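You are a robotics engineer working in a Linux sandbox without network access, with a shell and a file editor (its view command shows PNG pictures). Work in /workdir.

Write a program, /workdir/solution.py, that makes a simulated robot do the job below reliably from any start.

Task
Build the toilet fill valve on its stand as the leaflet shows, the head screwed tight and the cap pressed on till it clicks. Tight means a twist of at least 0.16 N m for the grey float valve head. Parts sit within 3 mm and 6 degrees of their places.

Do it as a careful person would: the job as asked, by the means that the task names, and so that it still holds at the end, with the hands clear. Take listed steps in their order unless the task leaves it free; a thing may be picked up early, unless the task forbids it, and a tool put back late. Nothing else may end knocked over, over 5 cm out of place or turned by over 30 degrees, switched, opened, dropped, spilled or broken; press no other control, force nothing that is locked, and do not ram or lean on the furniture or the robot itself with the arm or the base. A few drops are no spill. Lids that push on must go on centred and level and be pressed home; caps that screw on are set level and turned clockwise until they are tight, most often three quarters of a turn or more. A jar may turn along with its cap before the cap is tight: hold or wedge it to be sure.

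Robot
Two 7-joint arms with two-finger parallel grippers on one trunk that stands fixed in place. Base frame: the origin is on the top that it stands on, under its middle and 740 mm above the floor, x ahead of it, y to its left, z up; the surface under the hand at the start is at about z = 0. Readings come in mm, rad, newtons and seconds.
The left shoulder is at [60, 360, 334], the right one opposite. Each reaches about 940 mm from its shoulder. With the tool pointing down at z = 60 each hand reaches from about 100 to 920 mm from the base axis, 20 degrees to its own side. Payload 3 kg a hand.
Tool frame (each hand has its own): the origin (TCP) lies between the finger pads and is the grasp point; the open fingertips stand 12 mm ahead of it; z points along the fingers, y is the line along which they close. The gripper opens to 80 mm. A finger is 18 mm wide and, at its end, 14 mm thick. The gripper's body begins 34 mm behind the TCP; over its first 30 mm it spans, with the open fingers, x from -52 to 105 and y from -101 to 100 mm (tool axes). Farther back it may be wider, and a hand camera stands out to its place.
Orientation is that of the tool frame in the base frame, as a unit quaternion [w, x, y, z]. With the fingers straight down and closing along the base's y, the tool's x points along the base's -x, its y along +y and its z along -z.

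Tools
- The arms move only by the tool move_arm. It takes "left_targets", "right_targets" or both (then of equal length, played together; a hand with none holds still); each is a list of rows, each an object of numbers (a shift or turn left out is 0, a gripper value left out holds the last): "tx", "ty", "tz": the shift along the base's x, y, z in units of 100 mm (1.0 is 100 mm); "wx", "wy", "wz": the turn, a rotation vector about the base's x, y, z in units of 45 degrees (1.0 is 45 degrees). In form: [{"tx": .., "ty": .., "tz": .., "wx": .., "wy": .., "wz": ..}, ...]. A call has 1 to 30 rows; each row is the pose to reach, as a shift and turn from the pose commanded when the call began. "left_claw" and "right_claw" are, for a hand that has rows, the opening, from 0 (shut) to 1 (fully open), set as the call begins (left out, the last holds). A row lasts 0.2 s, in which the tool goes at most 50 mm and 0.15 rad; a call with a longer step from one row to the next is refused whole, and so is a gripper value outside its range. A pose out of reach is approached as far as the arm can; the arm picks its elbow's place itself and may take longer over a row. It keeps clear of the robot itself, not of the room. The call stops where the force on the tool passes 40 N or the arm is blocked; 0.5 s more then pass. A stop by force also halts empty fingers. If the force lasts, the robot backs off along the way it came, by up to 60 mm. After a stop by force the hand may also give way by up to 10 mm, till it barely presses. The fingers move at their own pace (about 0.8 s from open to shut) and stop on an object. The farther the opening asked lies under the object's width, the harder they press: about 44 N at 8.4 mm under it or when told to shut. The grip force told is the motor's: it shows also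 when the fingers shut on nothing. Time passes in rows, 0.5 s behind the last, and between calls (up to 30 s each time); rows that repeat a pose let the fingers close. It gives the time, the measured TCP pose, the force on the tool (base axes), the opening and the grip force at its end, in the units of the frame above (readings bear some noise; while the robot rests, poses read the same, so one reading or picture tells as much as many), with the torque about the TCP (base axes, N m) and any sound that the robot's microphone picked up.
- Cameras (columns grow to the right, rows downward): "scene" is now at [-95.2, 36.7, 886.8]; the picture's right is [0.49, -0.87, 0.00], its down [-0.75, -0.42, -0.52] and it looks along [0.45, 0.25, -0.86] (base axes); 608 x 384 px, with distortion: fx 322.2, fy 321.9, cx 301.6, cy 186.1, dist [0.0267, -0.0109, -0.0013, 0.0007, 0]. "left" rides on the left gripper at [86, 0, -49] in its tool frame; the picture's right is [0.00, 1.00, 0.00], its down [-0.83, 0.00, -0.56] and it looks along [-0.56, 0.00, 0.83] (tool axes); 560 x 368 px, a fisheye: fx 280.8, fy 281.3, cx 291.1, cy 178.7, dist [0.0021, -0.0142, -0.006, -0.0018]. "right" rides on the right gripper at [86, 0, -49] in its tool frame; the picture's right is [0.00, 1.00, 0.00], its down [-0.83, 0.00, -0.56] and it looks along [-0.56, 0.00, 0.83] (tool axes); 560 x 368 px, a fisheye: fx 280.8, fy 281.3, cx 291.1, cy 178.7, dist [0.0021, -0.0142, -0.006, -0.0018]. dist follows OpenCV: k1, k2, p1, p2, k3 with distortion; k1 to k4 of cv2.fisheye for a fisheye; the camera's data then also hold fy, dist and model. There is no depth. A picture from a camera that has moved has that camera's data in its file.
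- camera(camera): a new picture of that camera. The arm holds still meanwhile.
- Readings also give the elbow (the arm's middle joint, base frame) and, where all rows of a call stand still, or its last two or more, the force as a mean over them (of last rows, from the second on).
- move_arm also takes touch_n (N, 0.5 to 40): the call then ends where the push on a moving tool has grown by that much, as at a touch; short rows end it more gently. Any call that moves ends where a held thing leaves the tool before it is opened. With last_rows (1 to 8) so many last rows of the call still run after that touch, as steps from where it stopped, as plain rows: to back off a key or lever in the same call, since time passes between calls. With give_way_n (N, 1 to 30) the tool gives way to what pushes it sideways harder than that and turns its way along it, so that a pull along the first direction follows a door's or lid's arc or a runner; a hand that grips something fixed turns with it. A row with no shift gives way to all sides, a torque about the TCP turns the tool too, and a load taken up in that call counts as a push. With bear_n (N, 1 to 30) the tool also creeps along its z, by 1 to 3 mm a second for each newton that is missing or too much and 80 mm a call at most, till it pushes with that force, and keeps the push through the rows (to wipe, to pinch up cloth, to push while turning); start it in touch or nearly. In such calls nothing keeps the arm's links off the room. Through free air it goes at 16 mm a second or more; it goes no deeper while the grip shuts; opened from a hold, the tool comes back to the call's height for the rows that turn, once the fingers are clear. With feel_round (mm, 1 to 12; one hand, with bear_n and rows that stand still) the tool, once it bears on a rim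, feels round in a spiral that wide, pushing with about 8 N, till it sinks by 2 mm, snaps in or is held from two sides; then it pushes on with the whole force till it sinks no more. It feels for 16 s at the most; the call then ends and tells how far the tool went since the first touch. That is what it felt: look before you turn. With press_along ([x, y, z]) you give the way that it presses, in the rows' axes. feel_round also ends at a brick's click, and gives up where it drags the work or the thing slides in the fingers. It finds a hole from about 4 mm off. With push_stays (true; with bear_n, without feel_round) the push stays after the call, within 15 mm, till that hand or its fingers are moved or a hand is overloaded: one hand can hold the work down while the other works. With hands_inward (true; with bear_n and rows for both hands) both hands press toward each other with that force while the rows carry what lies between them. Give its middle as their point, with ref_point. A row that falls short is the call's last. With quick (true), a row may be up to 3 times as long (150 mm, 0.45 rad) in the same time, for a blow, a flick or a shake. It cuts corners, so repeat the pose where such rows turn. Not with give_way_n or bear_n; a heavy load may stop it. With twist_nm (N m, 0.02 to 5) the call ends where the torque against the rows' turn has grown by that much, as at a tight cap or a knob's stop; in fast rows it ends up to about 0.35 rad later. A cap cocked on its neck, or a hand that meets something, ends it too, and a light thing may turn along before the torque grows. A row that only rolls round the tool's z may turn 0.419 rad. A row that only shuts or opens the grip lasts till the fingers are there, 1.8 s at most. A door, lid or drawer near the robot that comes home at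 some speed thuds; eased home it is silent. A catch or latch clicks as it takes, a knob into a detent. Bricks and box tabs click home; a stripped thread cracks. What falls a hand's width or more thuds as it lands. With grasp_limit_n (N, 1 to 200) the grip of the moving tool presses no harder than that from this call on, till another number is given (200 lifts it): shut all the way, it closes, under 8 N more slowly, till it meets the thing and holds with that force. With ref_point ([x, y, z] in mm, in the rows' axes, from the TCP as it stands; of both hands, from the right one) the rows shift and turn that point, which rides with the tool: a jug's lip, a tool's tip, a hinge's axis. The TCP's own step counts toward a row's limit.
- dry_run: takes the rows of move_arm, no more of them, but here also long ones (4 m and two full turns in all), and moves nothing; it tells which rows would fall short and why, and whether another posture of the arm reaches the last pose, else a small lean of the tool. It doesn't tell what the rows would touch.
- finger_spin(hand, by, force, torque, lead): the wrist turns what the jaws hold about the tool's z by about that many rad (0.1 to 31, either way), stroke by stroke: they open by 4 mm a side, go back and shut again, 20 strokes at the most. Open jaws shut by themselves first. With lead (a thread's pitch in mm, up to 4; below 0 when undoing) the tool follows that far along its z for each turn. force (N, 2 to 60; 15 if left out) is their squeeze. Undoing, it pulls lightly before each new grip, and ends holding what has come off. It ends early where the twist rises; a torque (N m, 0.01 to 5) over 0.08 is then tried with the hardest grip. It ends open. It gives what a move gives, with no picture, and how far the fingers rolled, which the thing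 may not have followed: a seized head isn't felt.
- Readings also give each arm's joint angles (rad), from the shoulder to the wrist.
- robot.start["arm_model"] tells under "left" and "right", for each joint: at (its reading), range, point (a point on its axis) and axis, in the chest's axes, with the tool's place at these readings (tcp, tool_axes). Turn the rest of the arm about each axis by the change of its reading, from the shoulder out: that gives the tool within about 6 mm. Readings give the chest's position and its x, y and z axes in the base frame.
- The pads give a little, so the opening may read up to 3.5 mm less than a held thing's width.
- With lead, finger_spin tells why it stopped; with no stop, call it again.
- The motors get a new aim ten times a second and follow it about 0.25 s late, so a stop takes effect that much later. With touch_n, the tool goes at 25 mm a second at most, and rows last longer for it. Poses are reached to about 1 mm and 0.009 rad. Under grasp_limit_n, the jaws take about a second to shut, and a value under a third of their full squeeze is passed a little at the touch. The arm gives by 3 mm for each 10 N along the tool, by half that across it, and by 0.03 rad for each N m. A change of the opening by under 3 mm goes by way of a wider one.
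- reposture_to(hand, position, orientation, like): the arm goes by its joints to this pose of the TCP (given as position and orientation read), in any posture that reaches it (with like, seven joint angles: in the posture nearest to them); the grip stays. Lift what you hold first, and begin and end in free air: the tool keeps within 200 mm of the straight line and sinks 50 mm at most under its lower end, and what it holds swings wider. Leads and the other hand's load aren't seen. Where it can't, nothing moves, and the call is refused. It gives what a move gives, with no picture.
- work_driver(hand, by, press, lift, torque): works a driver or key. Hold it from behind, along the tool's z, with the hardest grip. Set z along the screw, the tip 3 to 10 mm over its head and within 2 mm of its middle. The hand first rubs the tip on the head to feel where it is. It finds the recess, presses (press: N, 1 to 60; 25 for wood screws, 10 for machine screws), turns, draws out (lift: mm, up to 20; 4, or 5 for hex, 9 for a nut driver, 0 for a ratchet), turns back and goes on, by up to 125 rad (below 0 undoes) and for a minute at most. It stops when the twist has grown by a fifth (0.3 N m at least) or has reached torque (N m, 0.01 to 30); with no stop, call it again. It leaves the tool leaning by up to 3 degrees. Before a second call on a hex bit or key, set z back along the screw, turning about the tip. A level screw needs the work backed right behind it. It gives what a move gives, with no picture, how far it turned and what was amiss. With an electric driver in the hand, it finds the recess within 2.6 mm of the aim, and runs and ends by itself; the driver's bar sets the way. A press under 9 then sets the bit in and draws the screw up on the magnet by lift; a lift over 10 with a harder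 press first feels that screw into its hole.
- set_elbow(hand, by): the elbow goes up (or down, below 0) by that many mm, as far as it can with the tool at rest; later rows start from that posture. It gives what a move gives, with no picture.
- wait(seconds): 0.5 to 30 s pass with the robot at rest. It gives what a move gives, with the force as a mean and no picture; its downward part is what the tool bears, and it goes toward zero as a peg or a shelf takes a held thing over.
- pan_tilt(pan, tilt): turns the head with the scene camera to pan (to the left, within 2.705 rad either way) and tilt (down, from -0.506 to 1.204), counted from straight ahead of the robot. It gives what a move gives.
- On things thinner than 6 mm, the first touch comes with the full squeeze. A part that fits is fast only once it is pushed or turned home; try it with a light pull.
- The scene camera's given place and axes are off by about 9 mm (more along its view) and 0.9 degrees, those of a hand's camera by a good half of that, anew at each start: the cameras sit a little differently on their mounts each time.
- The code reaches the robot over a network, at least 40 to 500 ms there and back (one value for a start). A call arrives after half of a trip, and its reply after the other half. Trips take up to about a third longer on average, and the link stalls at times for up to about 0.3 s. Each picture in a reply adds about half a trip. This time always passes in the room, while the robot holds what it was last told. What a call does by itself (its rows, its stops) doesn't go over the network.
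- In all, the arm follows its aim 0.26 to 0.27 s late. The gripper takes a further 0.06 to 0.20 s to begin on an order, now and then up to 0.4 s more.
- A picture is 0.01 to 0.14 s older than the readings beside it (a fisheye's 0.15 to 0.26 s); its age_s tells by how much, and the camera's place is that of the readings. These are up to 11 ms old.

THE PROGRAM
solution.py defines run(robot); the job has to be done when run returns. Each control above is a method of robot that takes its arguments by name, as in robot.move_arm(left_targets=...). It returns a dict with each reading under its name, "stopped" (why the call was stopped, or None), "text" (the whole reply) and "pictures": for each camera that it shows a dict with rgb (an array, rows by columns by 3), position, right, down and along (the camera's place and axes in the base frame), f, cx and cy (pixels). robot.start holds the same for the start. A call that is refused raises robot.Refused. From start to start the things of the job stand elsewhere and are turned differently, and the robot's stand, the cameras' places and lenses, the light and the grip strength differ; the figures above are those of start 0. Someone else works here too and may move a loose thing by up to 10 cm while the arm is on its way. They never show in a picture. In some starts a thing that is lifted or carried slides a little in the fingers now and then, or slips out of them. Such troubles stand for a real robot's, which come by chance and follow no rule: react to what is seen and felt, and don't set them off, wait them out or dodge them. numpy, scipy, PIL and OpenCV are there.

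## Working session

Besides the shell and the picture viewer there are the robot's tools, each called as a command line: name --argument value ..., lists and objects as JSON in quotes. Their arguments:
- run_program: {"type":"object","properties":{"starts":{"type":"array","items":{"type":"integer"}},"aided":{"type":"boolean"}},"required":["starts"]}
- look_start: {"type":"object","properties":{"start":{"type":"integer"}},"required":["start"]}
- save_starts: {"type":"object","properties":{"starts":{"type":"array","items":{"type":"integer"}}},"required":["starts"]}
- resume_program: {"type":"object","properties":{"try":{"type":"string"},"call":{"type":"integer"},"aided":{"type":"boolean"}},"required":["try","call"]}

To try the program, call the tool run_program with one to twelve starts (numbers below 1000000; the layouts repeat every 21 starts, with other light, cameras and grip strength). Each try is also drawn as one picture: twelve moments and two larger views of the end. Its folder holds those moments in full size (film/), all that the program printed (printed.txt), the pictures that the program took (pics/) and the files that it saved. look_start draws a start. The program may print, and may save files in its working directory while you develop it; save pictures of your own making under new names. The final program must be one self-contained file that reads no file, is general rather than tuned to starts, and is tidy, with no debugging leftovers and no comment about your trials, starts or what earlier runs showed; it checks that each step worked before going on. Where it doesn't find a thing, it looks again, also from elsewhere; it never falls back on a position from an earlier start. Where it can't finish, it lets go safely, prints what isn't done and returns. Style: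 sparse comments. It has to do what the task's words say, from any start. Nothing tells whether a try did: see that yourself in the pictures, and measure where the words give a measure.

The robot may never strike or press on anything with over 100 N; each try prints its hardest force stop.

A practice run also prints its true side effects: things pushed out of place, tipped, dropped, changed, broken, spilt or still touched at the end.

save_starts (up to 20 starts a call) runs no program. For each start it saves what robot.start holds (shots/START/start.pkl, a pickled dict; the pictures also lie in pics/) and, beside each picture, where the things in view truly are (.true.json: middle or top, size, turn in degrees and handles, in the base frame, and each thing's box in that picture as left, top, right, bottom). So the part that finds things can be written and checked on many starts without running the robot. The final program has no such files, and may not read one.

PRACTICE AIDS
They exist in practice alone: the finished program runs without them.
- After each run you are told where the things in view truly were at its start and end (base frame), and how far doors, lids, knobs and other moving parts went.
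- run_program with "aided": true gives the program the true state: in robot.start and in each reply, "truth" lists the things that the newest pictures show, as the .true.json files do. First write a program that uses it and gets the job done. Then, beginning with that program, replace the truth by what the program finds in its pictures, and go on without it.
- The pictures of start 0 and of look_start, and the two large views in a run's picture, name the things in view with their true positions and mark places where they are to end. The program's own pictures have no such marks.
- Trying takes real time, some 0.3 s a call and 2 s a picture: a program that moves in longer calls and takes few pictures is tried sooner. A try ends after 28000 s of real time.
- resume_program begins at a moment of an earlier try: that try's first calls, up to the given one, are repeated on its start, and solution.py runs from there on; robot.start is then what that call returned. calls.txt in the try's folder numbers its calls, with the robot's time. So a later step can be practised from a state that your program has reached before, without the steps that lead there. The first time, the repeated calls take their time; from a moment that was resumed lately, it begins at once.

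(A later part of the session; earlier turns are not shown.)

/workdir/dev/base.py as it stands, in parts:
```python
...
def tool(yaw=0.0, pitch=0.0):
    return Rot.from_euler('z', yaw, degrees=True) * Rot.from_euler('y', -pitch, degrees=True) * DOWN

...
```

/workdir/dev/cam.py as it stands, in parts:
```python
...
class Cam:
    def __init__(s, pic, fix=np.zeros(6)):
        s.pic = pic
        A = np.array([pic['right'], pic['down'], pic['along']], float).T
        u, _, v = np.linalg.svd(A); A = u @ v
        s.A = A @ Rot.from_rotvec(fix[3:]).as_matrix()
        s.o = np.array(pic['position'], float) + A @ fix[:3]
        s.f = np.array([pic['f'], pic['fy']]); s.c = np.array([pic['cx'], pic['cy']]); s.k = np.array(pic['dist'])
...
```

```bash
mkdir -p /workdir/src; cd /workdir/src; cat > 10_shapes.py <<'EOF'
"""Builds the toilet fill valve: lock ring, float, head, diaphragm and cap, in that order.

Lengths are in mm. A hand's pose is (x, y, z, yaw, pitch), its angles in degrees: at 0, 0 the
fingers point down and the camera looks ahead; a positive pitch lowers the camera.
"""
import cv2
import numpy as np
from scipy.optimize import least_squares
from scipy.spatial.transform import Rotation

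UP = np.array([0.0, 0.0, 1.0])
FLAT = np.array([1.0, 1.0, 0.0])


class Trouble(Exception):
    """A step did not go as it should."""


def unit(v):
    return v / (np.linalg.norm(v, axis=-1, keepdims=True) + 1e-12)


def ramp(v, low, high):
    return np.clip((v - low) / (high - low), 0, 1)


def wrap(angle):
    return (angle + 180) % 360 - 180


def bearing(v):
    return np.degrees(np.arctan2(v[1], v[0]))


def heading(angle):
    return np.array([np.cos(np.radians(angle)), np.sin(np.radians(angle)), 0.0])


def turn(vector):
    return cv2.Rodrigues(np.asarray(vector, float))[0]


def frame(yaw, pitch):
    """Axes of a thing that is turned about the vertical and then tipped about its own y."""
    return turn(UP * np.radians(yaw)) @ turn([0, np.radians(pitch), 0])


def tool_axes(yaw, pitch):
    return frame(yaw, 180 - pitch)


def tilt_of(axes):
    return np.degrees(np.arccos(np.clip(axes[2, 2], -1, 1)))


def box_corners(low, high):
    return np.array(np.meshgrid(*zip(low, high))).reshape(3, -1).T


class Lathed:
    """A round thing, given by its profile of (radius, height) points."""

    def __init__(self, profile):
        self.profile = np.array(profile, float)
        self.radius, self.height = self.profile.max(0)
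        self.r0, self.z0 = self.profile[:-1].T
        dr, dz = np.diff(self.profile, axis=0).T
        self.dz = np.where(dz == 0, 1e-3, dz)
        self.slope = dr / self.dz

    def depth(self, eye, points):
        """Distance from the eye to the thing along the rays through the points."""
        d = unit(points - eye)
        r = self.r0 + self.slope * (eye[2] - self.z0)
        k = self.slope * d[:, 2:]
        a = (d[:, :2] ** 2).sum(1)[:, None] - k * k
        b = (d[:, :2] @ eye[:2])[:, None] - r * k
        square = b * b - a * (eye[:2] @ eye[:2] - r * r)
        root = np.sqrt(np.abs(square))
        t = np.stack([-b - root, -b + root]) / (a + 1e-15)
        along = (eye[2] + t * d[:, 2:] - self.z0) / self.dz
        return np.where((square > 0) & (along >= 0) & (along <= 1) & (t > 0), t, np.inf).min((0, 2))

    def edges(self, eye):
        """Visible edge points, their outward normals, and which of them lie on the outline."""
        start, reach = np.arctan2(eye[1], eye[0]), np.hypot(*eye[:2]) + 1e-6
        points, tangents = [], []
        for r, z in self.profile[self.profile[:, 0] > 0]:
            a = start + np.linspace(0, 2 * np.pi, int(12 + 2 * r), endpoint=False)
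            points.append(np.c_[r * np.cos(a), r * np.sin(a), z + 0 * a])
            tangents.append(np.c_[-np.sin(a), np.cos(a), 0 * a])
        for r, z, dz, k in zip(self.r0, self.z0, self.dz, self.slope):
            cosine = (r + k * (eye[2] - z)) / reach
            if abs(cosine) < 1 and abs(dz) > 3:
                s = np.linspace(0, dz, int(abs(dz) / 2.5) + 2)[1:-1, None]
                for a in start + np.arccos(cosine) * np.array([1, -1]):
                    out = np.array([np.cos(a), np.sin(a), 0])
                    points.append(out * r + UP * z + s * (out * k + UP))
                    tangents.append(out * k + UP + 0 * s)
        points, tangents = np.vstack(points), np.vstack(tangents)
        normals = unit(np.cross(tangents, points - eye))
        one, other = (self.depth(eye, points + s * normals) for s in (0.25, -0.25))
        normals[other > one] *= -1
        far = np.maximum(one, other)
        seen = far > np.linalg.norm(points - eye, axis=1) - 0.7
        return points[seen], normals[seen], np.isinf(far[seen])


class Part(Lathed):
    def __init__(self, name, colour, profile, width, hold, seat, rests):
        super().__init__(profile)
        self.name, self.colour = name, colour
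        self.width = width  # where it is gripped
        self.hold = hold    # height of the TCP over its foot when gripped
        self.seat = seat    # height of its foot in the finished valve
        self.rests = rests  # tilts at which it can lie on the bench

    def lying(self, x, y, yaw, tilt):
        """Foot and axes of the part at rest on the bench with its middle over x, y."""
        axes = frame(yaw, tilt)
        r, z = self.profile.T
        lowest = (z * axes[2, 2] - r * abs(axes[2, 0])).min()
        return np.array([x, y, -lowest]) - axes[:, 2] * FLAT * self.height / 2, axes


RING = Part("lock ring", "yellow",
            [(10.6, 0), (16.3, 0), (16.3, 14), (10.6, 14), (10.6, 0)],
            33, 14, 40, (0, 90))
FLOAT = Part("float", "black",
             [(11.5, 0), (22, 0), (26.2, 4), (26.2, 31), (26.2, 34), (23, 41), (11.5, 44), (11.5, 0)],
             53, 34, 54, (0, 90, 180))
HEAD = Part("valve head", "grey",
            [(0, 14), (10.3, 14), (10.3, 0), (14, 0), (14, 13.5), (21.3, 13.5), (21.3, 30), (17.5, 30),
             (17.5, 38), (14.8, 38), (14.8, 31), (3, 31), (0, 31)],
            43, 26, 111, (0, 64, 90, 180))
DIAPHRAGM = Part("diaphragm", "red",
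                 [(0, 0), (14.2, 0), (14.2, 4.5), (5.5, 4.5), (5.5, 19), (0, 19)],
                 11, 22, 143, (0, 121, 180))
CAP = Part("top cap", "teal",
           [(0, 24), (18, 24), (18, 0), (21.3, 0), (21.3, 25), (19.5, 27), (0, 27)],
           43, 19, 141, (0, 90, 180))
PARTS = (RING, FLOAT, HEAD, DIAPHRAGM, CAP)

STEM = Lathed([(20, 9), (20, 14), (13.5, 14), (13.5, 40), (10, 40), (10, 124), (8.5, 125), (5.8, 125),
               (5.8, 60), (0, 60)])
BASE_PLATE = (42, 62, 0, 4.3)  # half sizes, foot and top
WHITE_PLATE = (37.7, 43.7, 6.5, 8)
EOF
cat > 20_vision.py <<'EOF'


# ---------------------------------------------------------------- seeing

BENCH_TINT = np.array([-0.155, -0.125])  # log(red / green), log(blue / green) against grey


def finger_boxes(gap):
    """Corners of the blocks that make up the two fingers, in the tool frame."""
    blocks = (((-9, 0, -5), (9, 14, 12)), ((-10, 9, -16), (10, 22, -5)), ((-11, 12, -34), (11, 28, -16)))
    return [(box_corners(*b) + [0, gap / 2, 0]) * [1, side, 1] for b in blocks for side in (1, -1)]


class Lens:
    """A hand camera's geometry for one picture. The mount is its offset from the TCP and its skew."""

    def __init__(self, picture, tcp, mount):
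        u, _, v = np.linalg.svd(np.array([picture["right"], picture["down"], picture["along"]]).T)
        self.told, self.tcp = u @ v, tcp
        self.focal = np.array([picture["f"], picture["fy"]])
        self.centre = np.array([picture["cx"], picture["cy"]])
        self.bend = np.append(np.array(picture["dist"])[::-1], 1)
        self.remount(mount)

    def remount(self, mount):
        self.eye = self.tcp + self.told @ mount[:3]
        self.axes = self.told @ turn(np.radians(mount[3:]))

    def project(self, points):
        q = (points - self.eye) @ self.axes
        r = np.hypot(q[..., 0], q[..., 1]) + 1e-9
        angle = np.minimum(np.arctan2(r, q[..., 2]), 1.4)
        scale = angle * np.polyval(self.bend, angle ** 2) / r
        return q[..., :2] * scale[..., None] * self.focal + self.centre


class View(Lens):
    """A hand camera's picture, with maps that tell how well each pixel fits each colour."""

    def __init__(self, picture, tcp, tool, gap, mount, white=None):
        super().__init__(picture, tcp, mount)
        self.tool = tool
        self.rgb = picture["rgb"].astype(np.float32)
        self.clear = self._unblocked(gap)
        logs = np.log(cv2.GaussianBlur(self.rgb, (0, 0), 0.8) + 6)
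        tint = logs[..., ::2] - logs[..., 1:2]
        if white is None:
            green = (self.clear > 0) & (tint.max(2) < 0) & (tint.sum(2) < -0.15)
            white = np.median(tint[green], axis=0) - BENCH_TINT if green.any() else np.zeros(2)
        self.white = white
        self.maps = self._colours(*np.moveaxis(tint - white, 2, 0), logs.mean(2))

    def _unblocked(self, gap):
        rows, columns = np.indices(self.rgb.shape[:2])
        clear = np.uint8(np.hypot(columns - self.centre[0], rows - self.centre[1]) < 0.98 * self.focal[0])
        body = np.array([(x, y, z) for y in np.linspace(-102, 102, 9) for x, z in ((-19, -33), (19, -33), (19, -90))])
        for corners in finger_boxes(gap) + [body[i:i + 6] for i in range(0, 24, 3)]:
            pixels = self.project(self.tcp + corners @ self.tool.T)
            cv2.fillConvexPoly(clear, cv2.convexHull(np.int32(pixels.round())), 0)
        return np.float32(cv2.erode(clear, np.ones((5, 5)), borderValue=0))

    def _colours(self, a, b, light):
        maps = {"yellow": ramp(-b, 0.15, 0.35) * ramp(a, -0.09, 0.0) * ramp(-b - a, 0.05, 0.2),
                "red": ramp(a + b, 0.15, 0.35) * ramp(a, 0.2, 0.4),
                "teal": ramp(b - a, 0.15, 0.3) * ramp(-a, 0.15, 0.3) * ramp(-a - 2 * b, 0, 0.15),
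                "blue": ramp(b, 0.05, 0.17) * ramp(a + 2 * b, 0, 0.15)}
        plain = np.clip(1 - sum(maps.values()), 0, 1)
        maps["bench"] = plain * ramp(-a, 0.03, 0.07) * ramp(-a - b, 0.06, 0.14)
        neutral = (plain - maps["bench"]) * ramp(np.abs(a), 0.2, 0.12)
        weight = np.float32(maps["bench"] * self.clear + 1e-4)
        around = cv2.GaussianBlur(weight * light, (0, 0), 20) / cv2.GaussianBlur(weight, (0, 0), 20)
        maps["black"] = neutral * ramp(light - around, -0.1, -0.4)
        maps["grey"] = neutral * ramp(light - around, 0.65, 0.4)
        maps["white"] = neutral * ramp(light - around, 0.1, 0.4)
        return {name: np.float32(m) for name, m in maps.items()}

    @staticmethod
    def read(image, pixels, how=cv2.INTER_LINEAR):
        pixels = np.float32(pixels)
        return cv2.remap(image, pixels[..., 0], pixels[..., 1], how)

    def find_edges(self, points, normals, outline, colour, reach):
        """For each model edge point: the picture's edge beside it, its normal and its strength."""
        at = self.project(points)
        along = self.project(points + 0.1 * np.cross(unit(points - self.eye), normals)) - at
        across = unit(along[:, ::-1] * [1, -1])
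        across *= np.sign((across * (self.project(points + 0.1 * normals) - at)).sum(1))[:, None]
        steps = np.arange(-reach - 2, reach + 2.01, 0.25)
        lines = at[:, None] + across[:, None] * steps[:, None]
        rgb = self.read(self.rgb, lines, cv2.INTER_CUBIC)
        inside = self.read(self.maps[colour], lines)
        sharp = np.linalg.norm(rgb[:, 10:-6] - rgb[:, 6:-10], axis=2) / (rgb.mean((1, 2))[:, None] + 20)
        fall = np.clip(inside[:, :-16] - inside[:, 16:], 0, 1)
        score = sharp * np.where(outline[:, None], 0.15 + fall, 0.3)
        if reach > 3:
            score = np.minimum(score, 0.1) + 0.3 * fall * outline[:, None]
        steps = steps[8:-8]
        score = score * np.exp(-0.5 * (steps / reach) ** 2)
        i, k = np.arange(len(at)), np.clip(score.argmax(1), 1, len(steps) - 2)
        for _ in range(4):
            k = np.clip(k + (sharp[i, k + 1] > sharp[i, k]) - 1 * (sharp[i, k - 1] > sharp[i, k]), 1, len(steps) - 2)
        left, peak, right = sharp[i, k - 1], sharp[i, k], sharp[i, k + 1]
        offset = steps[k] + 0.125 * np.clip((left - right) / (left - 2 * peak + right - 1e-9), -1, 1)
        strength = ramp(peak, 0.02, 0.12) * (peak >= np.maximum(left, right))
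        return at + across * offset[:, None], across, strength * np.where(outline, 0.4 + 0.6 * fall[i, k], 0.4)


def align(start, spread, views, place, edges, reaches):
    """Fits parameters so that the model's edges fall on those in the views.

    place(x) gives the model's origin and axes; edges(eye) lists its edges by colour.
    Returns the parameters and the share of the edges that the pictures bear out.
    """
    start = np.array(start, float)
    x = start.copy()
    for reach in reaches:
        origin, axes = place(x)
        matches = []
        for view in views:
            for colour, (points, normals, outline) in edges((view.eye - origin) @ axes):
                keep = view.read(view.clear, view.project(origin + points @ axes.T)[None])[0] > 0.5
                if keep.sum() > 3:
                    found = view.find_edges(origin + points[keep] @ axes.T, normals[keep] @ axes.T,
                                            outline[keep], colour, reach)
                    matches.append((view, points[keep], *found, np.where(outline[keep], 1, 0.4)))
        if not matches:
            return x, 0.0

        def misses(y):
            o, a = place(y)
            return np.concatenate([((v.project(o + p @ a.T) - at) * n).sum(1) for v, p, at, n, *_ in matches])

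        strength = np.concatenate([m[4] for m in matches])
        soft = max(reach / 4, 0.5)

        def costs(y):
            m = misses(y) / soft
            return np.append(np.sign(m) * np.sqrt(strength * np.log1p(m * m)), (y - start) / spread)

        x = least_squares(costs, x, x_scale=spread, max_nfev=8, ftol=1e-4).x
    return x, (strength * np.exp(-misses(x) ** 2)).sum() / sum(m[5].sum() for m in matches)


def stand_edges(eye, mounted):
    """Edges of the stand's two plates and stem that the eye sees past the mounted parts."""
    groups = []
    for colour, (*half, foot, top) in (("blue", BASE_PLATE), ("white", WHITE_PLATE)):
        points, normals = [], []
        for i, side in ((0, 1), (0, -1), (1, 1), (1, -1)):
            out, run = np.eye(3)[i] * side, np.eye(3)[1 - i]
            line = out * half[i] + np.linspace(-0.9, 0.9, 24)[:, None] * run * half[1 - i]
            points.append(line + UP * (foot if eye @ out > half[i] else top))
            n = unit(np.cross(run, points[-1] - eye))
            normals.append(n * np.sign(n @ out)[:, None])
        points = np.vstack(points)
        groups.append((colour, (points, np.vstack(normals), np.isinf(STEM.depth(eye, points)))))
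    groups = [(c, (p[seen], n[seen], seen[seen])) for c, (p, n, seen) in groups]
    points, normals, outline = STEM.edges(eye)
    upper = (points[:, 2] > 50) & (outline | (np.hypot(*points.T[:2]) < 6))
    groups.append(("grey", (points[upper], normals[upper], outline[upper])))
    for part in mounted:
        foot = UP * part.seat
        groups = [(c, tuple(v[np.isinf(part.depth(eye - foot, e[0] - foot))] for v in e)) for c, e in groups]
    return [g for g in groups if len(g[1][0])]


def calibrate(views, mount, stand, mounted):
    """Fits the camera's mount and the stand's (x, y, z, yaw) together. Returns them and the fit."""
    def place(x):
        for view in views:
            view.remount(x[:6])
        return x[6:9], frame(x[9], 0)

    x, fit = align(np.r_[mount, stand], np.array([5, 5, 5, 0.6, 0.6, 0.6, 10, 10, 2, 5]), views, place,
                   lambda eye: stand_edges(eye, mounted), (16, 12, 8, 5, 3, 2, 2))
    place(x)
    return x[:6], x[6:], fit
EOF
cat > ../dev/lib.py <<'EOF'
import glob, sys, pickle
src = ''.join(open(f).read() for f in sorted(glob.glob('/workdir/src/*.py')))
exec(compile(src, 'src', 'exec'))
def load(f): return pickle.load(open(f, 'rb'))
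def mount0(d):
    A = np.array([d['pic'][k] for k in ('right', 'down', 'along')]).T
    return np.r_[(d['pic']['position'] - d['p']) @ A, 0, 0, 0]
def view(f, mount=None, white=None, gap=80):
    d = load(f); v = View(d['pic'], d['p'], d['R'], d.get('gap', gap), mount0(d) if mount is None else mount, white); v.d = d
    return v
def draw(v, groups, origin, axes, size=300, half=None, tag=''):
    uv = np.vstack([v.project(origin + g[0] @ axes.T) for g in groups]); o = np.concatenate([g[2] for g in groups])
    c = (uv.min(0) + uv.max(0)) / 2; half = half or np.ptp(uv, axis=0).max() * 0.62; s = size / 2 / half
    M = np.array([[-s, 0, size / 2 + s * c[0]], [0, -s, size / 2 + s * c[1]]])
    im = cv2.warpAffine(v.rgb[..., ::-1], M, (size, size), flags=cv2.INTER_CUBIC)
    im = np.uint8(np.clip(255 * (np.clip(im, 0, 255) / max(60, np.percentile(im, 95))) ** 0.8, 0, 255))
    ok = v.read(v.clear, uv[None])[0] > 0.5
    for p, oo, k in zip(uv @ M[:, :2].T + M[:, 2], o, ok):
        if k: cv2.circle(im, tuple(np.int32(p * 16)), 10, (255, 0, 255) if oo else (255, 255, 0), -1, cv2.LINE_AA, 4)
    cv2.putText(im, tag, (2, 12), 0, 0.42, (0, 255, 255), 1)
    return im
def sheet(ims, cols, out='/workdir/pics/m.png'):
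    ims = ims + [np.zeros_like(ims[0])] * (-len(ims) % cols)
    cv2.imwrite(out, np.vstack([np.hstack(ims[i:i + cols]) for i in range(0, len(ims), cols)]))
EOF
cd ../dev; cat > t_cal.py <<'EOF'
from lib import *
import time
res = {}
for d in sorted(glob.glob('../runs/012_*')):
    v0 = view(d + '/v0.pkl'); m0 = mount0(v0.d)
    vs = [v0] + [view(f'{d}/c{i}.pkl', m0, v0.white) for i in range(4)]
    t = time.time()
    m, s, fit = calibrate(vs, m0, [293, 176, 0, 2], [])
    print(d[-8:], (m - m0).round(2), s.round(2), round(fit, 2), round(time.time() - t, 1))
    res[d] = (m, s, v0.white)
pickle.dump(res, open('cal012.pkl', 'wb'))
sheet([draw(v, [g[1] for g in stand_edges((v.eye - s[:3]) @ frame(s[3], 0), [])], s[:3], frame(s[3], 0), 400) for v in vs[1:]], 4)
EOF
python3 t_cal.py
```

```text
2_start1 [ 4.09  0.94 -3.62  0.3  -0.25  0.39] [ 2.8791e+02  1.7960e+02 -1.1700e+00 -2.4000e-01] 0.71 0.8
_start11 [-2.99  3.25 -0.85 -0.44 -0.1  -0.36] [2.8785e+02 1.8016e+02 3.2000e-01 1.9000e-01] 0.75 0.6
_start13 [-7.12  2.15 -1.25 -0.38 -0.73  0.28] [ 2.8829e+02  1.8014e+02 -4.9000e-01 -8.0000e-02] 0.79 0.8
_start15 [ 0.27  2.14 16.06 -0.3  -0.35  0.25] [ 2.8791e+02  1.8023e+02 -8.1000e-01 -1.6000e-01] 0.75 0.7
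_start18 [-1.81 -3.74  3.33 -0.6   0.39  0.34] [287.75 179.98  -1.34  -0.33] 0.75 0.6
2_start2 [ 1.75 -9.17 -5.51 -0.47 -0.02 -0.13] [ 2.8796e+02  1.8002e+02 -1.5700e+00 -5.0000e-02] 0.79 0.7
2_start3 [-2.41 -0.07 -4.65  0.05 -0.05  0.06] [ 2.8761e+02  1.7994e+02 -3.2000e-01  8.0000e-02] 0.78 0.6
_start30 [-4.07  1.66 -0.56 -0.02 -0.03 -0.22] [ 2.8823e+02  1.7994e+02 -7.0000e-01 -7.0000e-02] 0.78 0.9
_start37 [ 1.15  1.33  2.91 -0.36 -0.09  0.27] [ 2.8832e+02  1.7991e+02 -1.0800e+00 -1.0000e-02] 0.79 0.7
2_start4 [ 2.36  2.2   0.99  0.13  0.7  -0.53] [ 2.8775e+02  1.8003e+02 -1.0200e+00  3.0000e-02] 0.79 0.6
2_start5 [ 8.45  0.09 -1.9  -0.47 -0.13  0.28] [ 2.8774e+02  1.8035e+02 -2.4000e-01 -4.0000e-02] 0.78 0.6
2_start7 [ 1.79  1.39 -1.27 -0.63  0.12  0.14] [ 2.8775e+02  1.7972e+02 -1.1700e+00 -2.6000e-01] 0.75 0.7
```

View /workdir/pics/m.png

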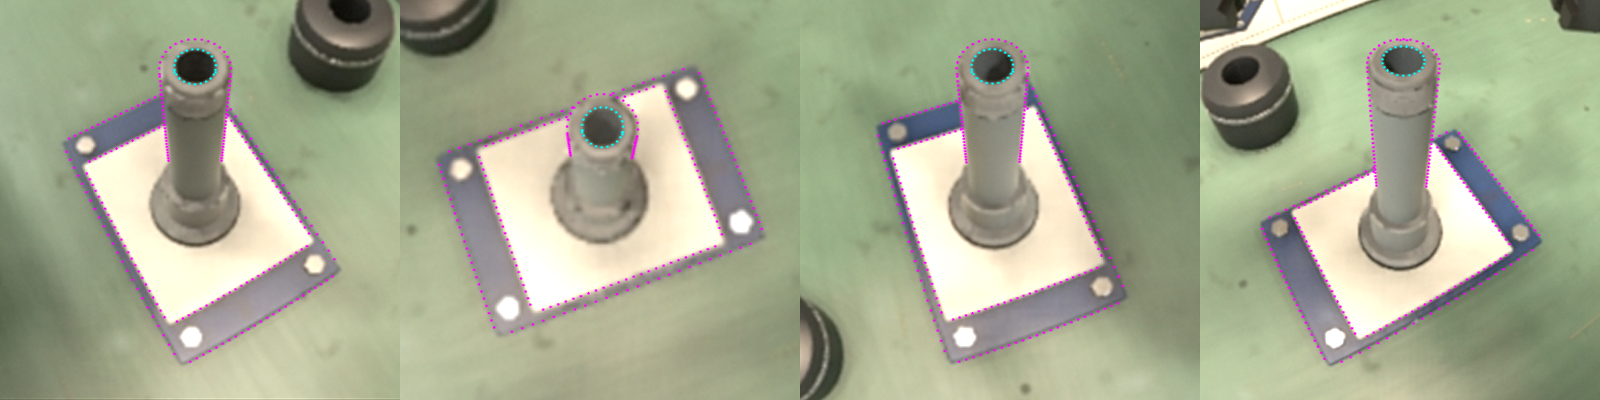

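```bash
cd /workdir; ls; ls src dev runs; cat src/10_shapes.py; cat src/20_vision.py
```

```text
dev
pics
runs
shots
solution.py
src
start0
dev:
ba.py
base.py
cal012.pkl
cam.py
drysum.py
lib.py
mont.py
ortho.py
p003.npy
t_cal.py

runs:
002_start0
003_start0
004_start0
005_start0
006_start0
007_start0
008_start0
009_start0
010_start0
011_start0
012_start1
012_start11
012_start13
012_start15
012_start18
012_start2
012_start3
012_start30
012_start37
012_start4
012_start5
012_start7

src:
10_shapes.py
20_vision.py
"""Builds the toilet fill valve: lock ring, float, head, diaphragm and cap, in that order.

Lengths are in mm. A hand's pose is (x, y, z, yaw, pitch), its angles in degrees: at 0, 0 the
fingers point down and the camera looks ahead; a positive pitch lowers the camera.
"""
import cv2
import numpy as np
from scipy.optimize import least_squares
from scipy.spatial.transform import Rotation

UP = np.array([0.0, 0.0, 1.0])
FLAT = np.array([1.0, 1.0, 0.0])


class Trouble(Exception):
    """A step did not go as it should."""


def unit(v):
    return v / (np.linalg.norm(v, axis=-1, keepdims=True) + 1e-12)


def ramp(v, low, high):
    return np.clip((v - low) / (high - low), 0, 1)


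def wrap(angle):
    return (angle + 180) % 360 - 180


def bearing(v):
    return np.degrees(np.arctan2(v[1], v[0]))


def heading(angle):
    return np.array([np.cos(np.radians(angle)), np.sin(np.radians(angle)), 0.0])


def turn(vector):
    return cv2.Rodrigues(np.asarray(vector, float))[0]


def frame(yaw, pitch):
    """Axes of a thing that is turned about the vertical and then tipped about its own y."""
    return turn(UP * np.radians(yaw)) @ turn([0, np.radians(pitch), 0])


def tool_axes(yaw, pitch):
    return frame(yaw, 180 - pitch)


def tilt_of(axes):
    return np.degrees(np.arccos(np.clip(axes[2, 2], -1, 1)))


def box_corners(low, high):
    return np.array(np.meshgrid(*zip(low, high))).reshape(3, -1).T


class Lathed:
    """A round thing, given by its profile of (radius, height) points."""

    def __init__(self, profile):
        self.profile = np.array(profile, float)
        self.radius, self.height = self.profile.max(0)
        self.r0, self.z0 = self.profile[:-1].T
        dr, dz = np.diff(self.profile, axis=0).T
        self.dz = np.where(dz == 0, 1e-3, dz)
        self.slope = dr / self.dz

    def depth(self, eye, points):
        """Distance from the eye to the thing along the rays through the points."""
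        d = unit(points - eye)
        r = self.r0 + self.slope * (eye[2] - self.z0)
        k = self.slope * d[:, 2:]
        a = (d[:, :2] ** 2).sum(1)[:, None] - k * k
        b = (d[:, :2] @ eye[:2])[:, None] - r * k
        square = b * b - a * (eye[:2] @ eye[:2] - r * r)
        root = np.sqrt(np.abs(square))
        t = np.stack([-b - root, -b + root]) / (a + 1e-15)
        along = (eye[2] + t * d[:, 2:] - self.z0) / self.dz
        return np.where((square > 0) & (along >= 0) & (along <= 1) & (t > 0), t, np.inf).min((0, 2))

    def edges(self, eye):
        """Visible edge points, their outward normals, and which of them lie on the outline."""
        start, reach = np.arctan2(eye[1], eye[0]), np.hypot(*eye[:2]) + 1e-6
        points, tangents = [], []
        for r, z in self.profile[self.profile[:, 0] > 0]:
            a = start + np.linspace(0, 2 * np.pi, int(12 + 2 * r), endpoint=False)
            points.append(np.c_[r * np.cos(a), r * np.sin(a), z + 0 * a])
            tangents.append(np.c_[-np.sin(a), np.cos(a), 0 * a])
        for r, z, dz, k in zip(self.r0, self.z0, self.dz, self.slope):
            cosine = (r + k * (eye[2] - z)) / reach
            if abs(cosine) < 1 and abs(dz) > 3:
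                s = np.linspace(0, dz, int(abs(dz) / 2.5) + 2)[1:-1, None]
                for a in start + np.arccos(cosine) * np.array([1, -1]):
                    out = np.array([np.cos(a), np.sin(a), 0])
                    points.append(out * r + UP * z + s * (out * k + UP))
                    tangents.append(out * k + UP + 0 * s)
        points, tangents = np.vstack(points), np.vstack(tangents)
        normals = unit(np.cross(tangents, points - eye))
        one, other = (self.depth(eye, points + s * normals) for s in (0.25, -0.25))
        normals[other > one] *= -1
        far = np.maximum(one, other)
        seen = far > np.linalg.norm(points - eye, axis=1) - 0.7
        return points[seen], normals[seen], np.isinf(far[seen])


class Part(Lathed):
    def __init__(self, name, colour, profile, width, hold, seat, rests):
        super().__init__(profile)
        self.name, self.colour = name, colour
        self.width = width  # where it is gripped
        self.hold = hold    # height of the TCP over its foot when gripped
        self.seat = seat    # height of its foot in the finished valve
        self.rests = rests  # tilts at which it can lie on the bench

    def lying(self, x, y, yaw, tilt):
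        """Foot and axes of the part at rest on the bench with its middle over x, y."""
        axes = frame(yaw, tilt)
        r, z = self.profile.T
        lowest = (z * axes[2, 2] - r * abs(axes[2, 0])).min()
        return np.array([x, y, -lowest]) - axes[:, 2] * FLAT * self.height / 2, axes


RING = Part("lock ring", "yellow",
            [(10.6, 0), (16.3, 0), (16.3, 14), (10.6, 14), (10.6, 0)],
            33, 14, 40, (0, 90))
FLOAT = Part("float", "black",
             [(11.5, 0), (22, 0), (26.2, 4), (26.2, 31), (26.2, 34), (23, 41), (11.5, 44), (11.5, 0)],
             53, 34, 54, (0, 90, 180))
HEAD = Part("valve head", "grey",
            [(0, 14), (10.3, 14), (10.3, 0), (14, 0), (14, 13.5), (21.3, 13.5), (21.3, 30), (17.5, 30),
             (17.5, 38), (14.8, 38), (14.8, 31), (3, 31), (0, 31)],
            43, 26, 111, (0, 64, 90, 180))
DIAPHRAGM = Part("diaphragm", "red",
                 [(0, 0), (14.2, 0), (14.2, 4.5), (5.5, 4.5), (5.5, 19), (0, 19)],
                 11, 22, 143, (0, 121, 180))
CAP = Part("top cap", "teal",
           [(0, 24), (18, 24), (18, 0), (21.3, 0), (21.3, 25), (19.5, 27), (0, 27)],
           43, 19, 141, (0, 90, 180))
PARTS = (RING, FLOAT, HEAD, DIAPHRAGM, CAP)

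STEM = Lathed([(20, 9), (20, 14), (13.5, 14), (13.5, 40), (10, 40), (10, 124), (8.5, 125), (5.8, 125),
               (5.8, 60), (0, 60)])
BASE_PLATE = (42, 62, 0, 4.3)  # half sizes, foot and top
WHITE_PLATE = (37.7, 43.7, 6.5, 8)


# ---------------------------------------------------------------- seeing

BENCH_TINT = np.array([-0.155, -0.125])  # log(red / green), log(blue / green) against grey


def finger_boxes(gap):
    """Corners of the blocks that make up the two fingers, in the tool frame."""
    blocks = (((-9, 0, -5), (9, 14, 12)), ((-10, 9, -16), (10, 22, -5)), ((-11, 12, -34), (11, 28, -16)))
    return [(box_corners(*b) + [0, gap / 2, 0]) * [1, side, 1] for b in blocks for side in (1, -1)]


class Lens:
    """A hand camera's geometry for one picture. The mount is its offset from the TCP and its skew."""

    def __init__(self, picture, tcp, mount):
        u, _, v = np.linalg.svd(np.array([picture["right"], picture["down"], picture["along"]]).T)
        self.told, self.tcp = u @ v, tcp
        self.focal = np.array([picture["f"], picture["fy"]])
        self.centre = np.array([picture["cx"], picture["cy"]])
        self.bend = np.append(np.array(picture["dist"])[::-1], 1)
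        self.remount(mount)

    def remount(self, mount):
        self.eye = self.tcp + self.told @ mount[:3]
        self.axes = self.told @ turn(np.radians(mount[3:]))

    def project(self, points):
        q = (points - self.eye) @ self.axes
        r = np.hypot(q[..., 0], q[..., 1]) + 1e-9
        angle = np.minimum(np.arctan2(r, q[..., 2]), 1.4)
        scale = angle * np.polyval(self.bend, angle ** 2) / r
        return q[..., :2] * scale[..., None] * self.focal + self.centre


class View(Lens):
    """A hand camera's picture, with maps that tell how well each pixel fits each colour."""

    def __init__(self, picture, tcp, tool, gap, mount, white=None):
        super().__init__(picture, tcp, mount)
        self.tool = tool
        self.rgb = picture["rgb"].astype(np.float32)
        self.clear = self._unblocked(gap)
        logs = np.log(cv2.GaussianBlur(self.rgb, (0, 0), 0.8) + 6)
        tint = logs[..., ::2] - logs[..., 1:2]
        if white is None:
            green = (self.clear > 0) & (tint.max(2) < 0) & (tint.sum(2) < -0.15)
            white = np.median(tint[green], axis=0) - BENCH_TINT if green.any() else np.zeros(2)
        self.white = white
        self.maps = self._colours(*np.moveaxis(tint - white, 2, 0), logs.mean(2))

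    def _unblocked(self, gap):
        rows, columns = np.indices(self.rgb.shape[:2])
        clear = np.uint8(np.hypot(columns - self.centre[0], rows - self.centre[1]) < 0.98 * self.focal[0])
        body = np.array([(x, y, z) for y in np.linspace(-102, 102, 9) for x, z in ((-19, -33), (19, -33), (19, -90))])
        for corners in finger_boxes(gap) + [body[i:i + 6] for i in range(0, 24, 3)]:
            pixels = self.project(self.tcp + corners @ self.tool.T)
            cv2.fillConvexPoly(clear, cv2.convexHull(np.int32(pixels.round())), 0)
        return np.float32(cv2.erode(clear, np.ones((5, 5)), borderValue=0))

    def _colours(self, a, b, light):
        maps = {"yellow": ramp(-b, 0.15, 0.35) * ramp(a, -0.09, 0.0) * ramp(-b - a, 0.05, 0.2),
                "red": ramp(a + b, 0.15, 0.35) * ramp(a, 0.2, 0.4),
                "teal": ramp(b - a, 0.15, 0.3) * ramp(-a, 0.15, 0.3) * ramp(-a - 2 * b, 0, 0.15),
                "blue": ramp(b, 0.05, 0.17) * ramp(a + 2 * b, 0, 0.15)}
        plain = np.clip(1 - sum(maps.values()), 0, 1)
        maps["bench"] = plain * ramp(-a, 0.03, 0.07) * ramp(-a - b, 0.06, 0.14)
        neutral = (plain - maps["bench"]) * ramp(np.abs(a), 0.2, 0.12)
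        weight = np.float32(maps["bench"] * self.clear + 1e-4)
        around = cv2.GaussianBlur(weight * light, (0, 0), 20) / cv2.GaussianBlur(weight, (0, 0), 20)
        maps["black"] = neutral * ramp(light - around, -0.1, -0.4)
        maps["grey"] = neutral * ramp(light - around, 0.65, 0.4)
        maps["white"] = neutral * ramp(light - around, 0.1, 0.4)
        return {name: np.float32(m) for name, m in maps.items()}

    @staticmethod
    def read(image, pixels, how=cv2.INTER_LINEAR):
        pixels = np.float32(pixels)
        return cv2.remap(image, pixels[..., 0], pixels[..., 1], how)

    def find_edges(self, points, normals, outline, colour, reach):
        """For each model edge point: the picture's edge beside it, its normal and its strength."""
        at = self.project(points)
        along = self.project(points + 0.1 * np.cross(unit(points - self.eye), normals)) - at
        across = unit(along[:, ::-1] * [1, -1])
        across *= np.sign((across * (self.project(points + 0.1 * normals) - at)).sum(1))[:, None]
        steps = np.arange(-reach - 2, reach + 2.01, 0.25)
        lines = at[:, None] + across[:, None] * steps[:, None]
        rgb = self.read(self.rgb, lines, cv2.INTER_CUBIC)
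        inside = self.read(self.maps[colour], lines)
        sharp = np.linalg.norm(rgb[:, 10:-6] - rgb[:, 6:-10], axis=2) / (rgb.mean((1, 2))[:, None] + 20)
        fall = np.clip(inside[:, :-16] - inside[:, 16:], 0, 1)
        score = sharp * np.where(outline[:, None], 0.15 + fall, 0.3)
        if reach > 3:
            score = np.minimum(score, 0.1) + 0.3 * fall * outline[:, None]
        steps = steps[8:-8]
        score = score * np.exp(-0.5 * (steps / reach) ** 2)
        i, k = np.arange(len(at)), np.clip(score.argmax(1), 1, len(steps) - 2)
        for _ in range(4):
            k = np.clip(k + (sharp[i, k + 1] > sharp[i, k]) - 1 * (sharp[i, k - 1] > sharp[i, k]), 1, len(steps) - 2)
        left, peak, right = sharp[i, k - 1], sharp[i, k], sharp[i, k + 1]
        offset = steps[k] + 0.125 * np.clip((left - right) / (left - 2 * peak + right - 1e-9), -1, 1)
        strength = ramp(peak, 0.02, 0.12) * (peak >= np.maximum(left, right))
        return at + across * offset[:, None], across, strength * np.where(outline, 0.4 + 0.6 * fall[i, k], 0.4)


def align(start, spread, views, place, edges, reaches):
    """Fits parameters so that the model's edges fall on those in the views.

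    place(x) gives the model's origin and axes; edges(eye) lists its edges by colour.
    Returns the parameters and the share of the edges that the pictures bear out.
    """
    start = np.array(start, float)
    x = start.copy()
    for reach in reaches:
        origin, axes = place(x)
        matches = []
        for view in views:
            for colour, (points, normals, outline) in edges((view.eye - origin) @ axes):
                keep = view.read(view.clear, view.project(origin + points @ axes.T)[None])[0] > 0.5
                if keep.sum() > 3:
                    found = view.find_edges(origin + points[keep] @ axes.T, normals[keep] @ axes.T,
                                            outline[keep], colour, reach)
                    matches.append((view, points[keep], *found, np.where(outline[keep], 1, 0.4)))
        if not matches:
            return x, 0.0

        def misses(y):
            o, a = place(y)
            return np.concatenate([((v.project(o + p @ a.T) - at) * n).sum(1) for v, p, at, n, *_ in matches])

        strength = np.concatenate([m[4] for m in matches])
        soft = max(reach / 4, 0.5)

        def costs(y):
            m = misses(y) / soft
            return np.append(np.sign(m) * np.sqrt(strength * np.log1p(m * m)), (y - start) / spread)

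        x = least_squares(costs, x, x_scale=spread, max_nfev=8, ftol=1e-4).x
    return x, (strength * np.exp(-misses(x) ** 2)).sum() / sum(m[5].sum() for m in matches)


def stand_edges(eye, mounted):
    """Edges of the stand's two plates and stem that the eye sees past the mounted parts."""
    groups = []
    for colour, (*half, foot, top) in (("blue", BASE_PLATE), ("white", WHITE_PLATE)):
        points, normals = [], []
        for i, side in ((0, 1), (0, -1), (1, 1), (1, -1)):
            out, run = np.eye(3)[i] * side, np.eye(3)[1 - i]
            line = out * half[i] + np.linspace(-0.9, 0.9, 24)[:, None] * run * half[1 - i]
            points.append(line + UP * (foot if eye @ out > half[i] else top))
            n = unit(np.cross(run, points[-1] - eye))
            normals.append(n * np.sign(n @ out)[:, None])
        points = np.vstack(points)
        groups.append((colour, (points, np.vstack(normals), np.isinf(STEM.depth(eye, points)))))
    groups = [(c, (p[seen], n[seen], seen[seen])) for c, (p, n, seen) in groups]
    points, normals, outline = STEM.edges(eye)
    upper = (points[:, 2] > 50) & (outline | (np.hypot(*points.T[:2]) < 6))
    groups.append(("grey", (points[upper], normals[upper], outline[upper])))
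    for part in mounted:
        foot = UP * part.seat
        groups = [(c, tuple(v[np.isinf(part.depth(eye - foot, e[0] - foot))] for v in e)) for c, e in groups]
    return [g for g in groups if len(g[1][0])]


def calibrate(views, mount, stand, mounted):
    """Fits the camera's mount and the stand's (x, y, z, yaw) together. Returns them and the fit."""
    def place(x):
        for view in views:
            view.remount(x[:6])
        return x[6:9], frame(x[9], 0)

    x, fit = align(np.r_[mount, stand], np.array([5, 5, 5, 0.6, 0.6, 0.6, 10, 10, 2, 5]), views, place,
                   lambda eye: stand_edges(eye, mounted), (16, 12, 8, 5, 3, 2, 2))
    place(x)
    return x[:6], x[6:], fit
```

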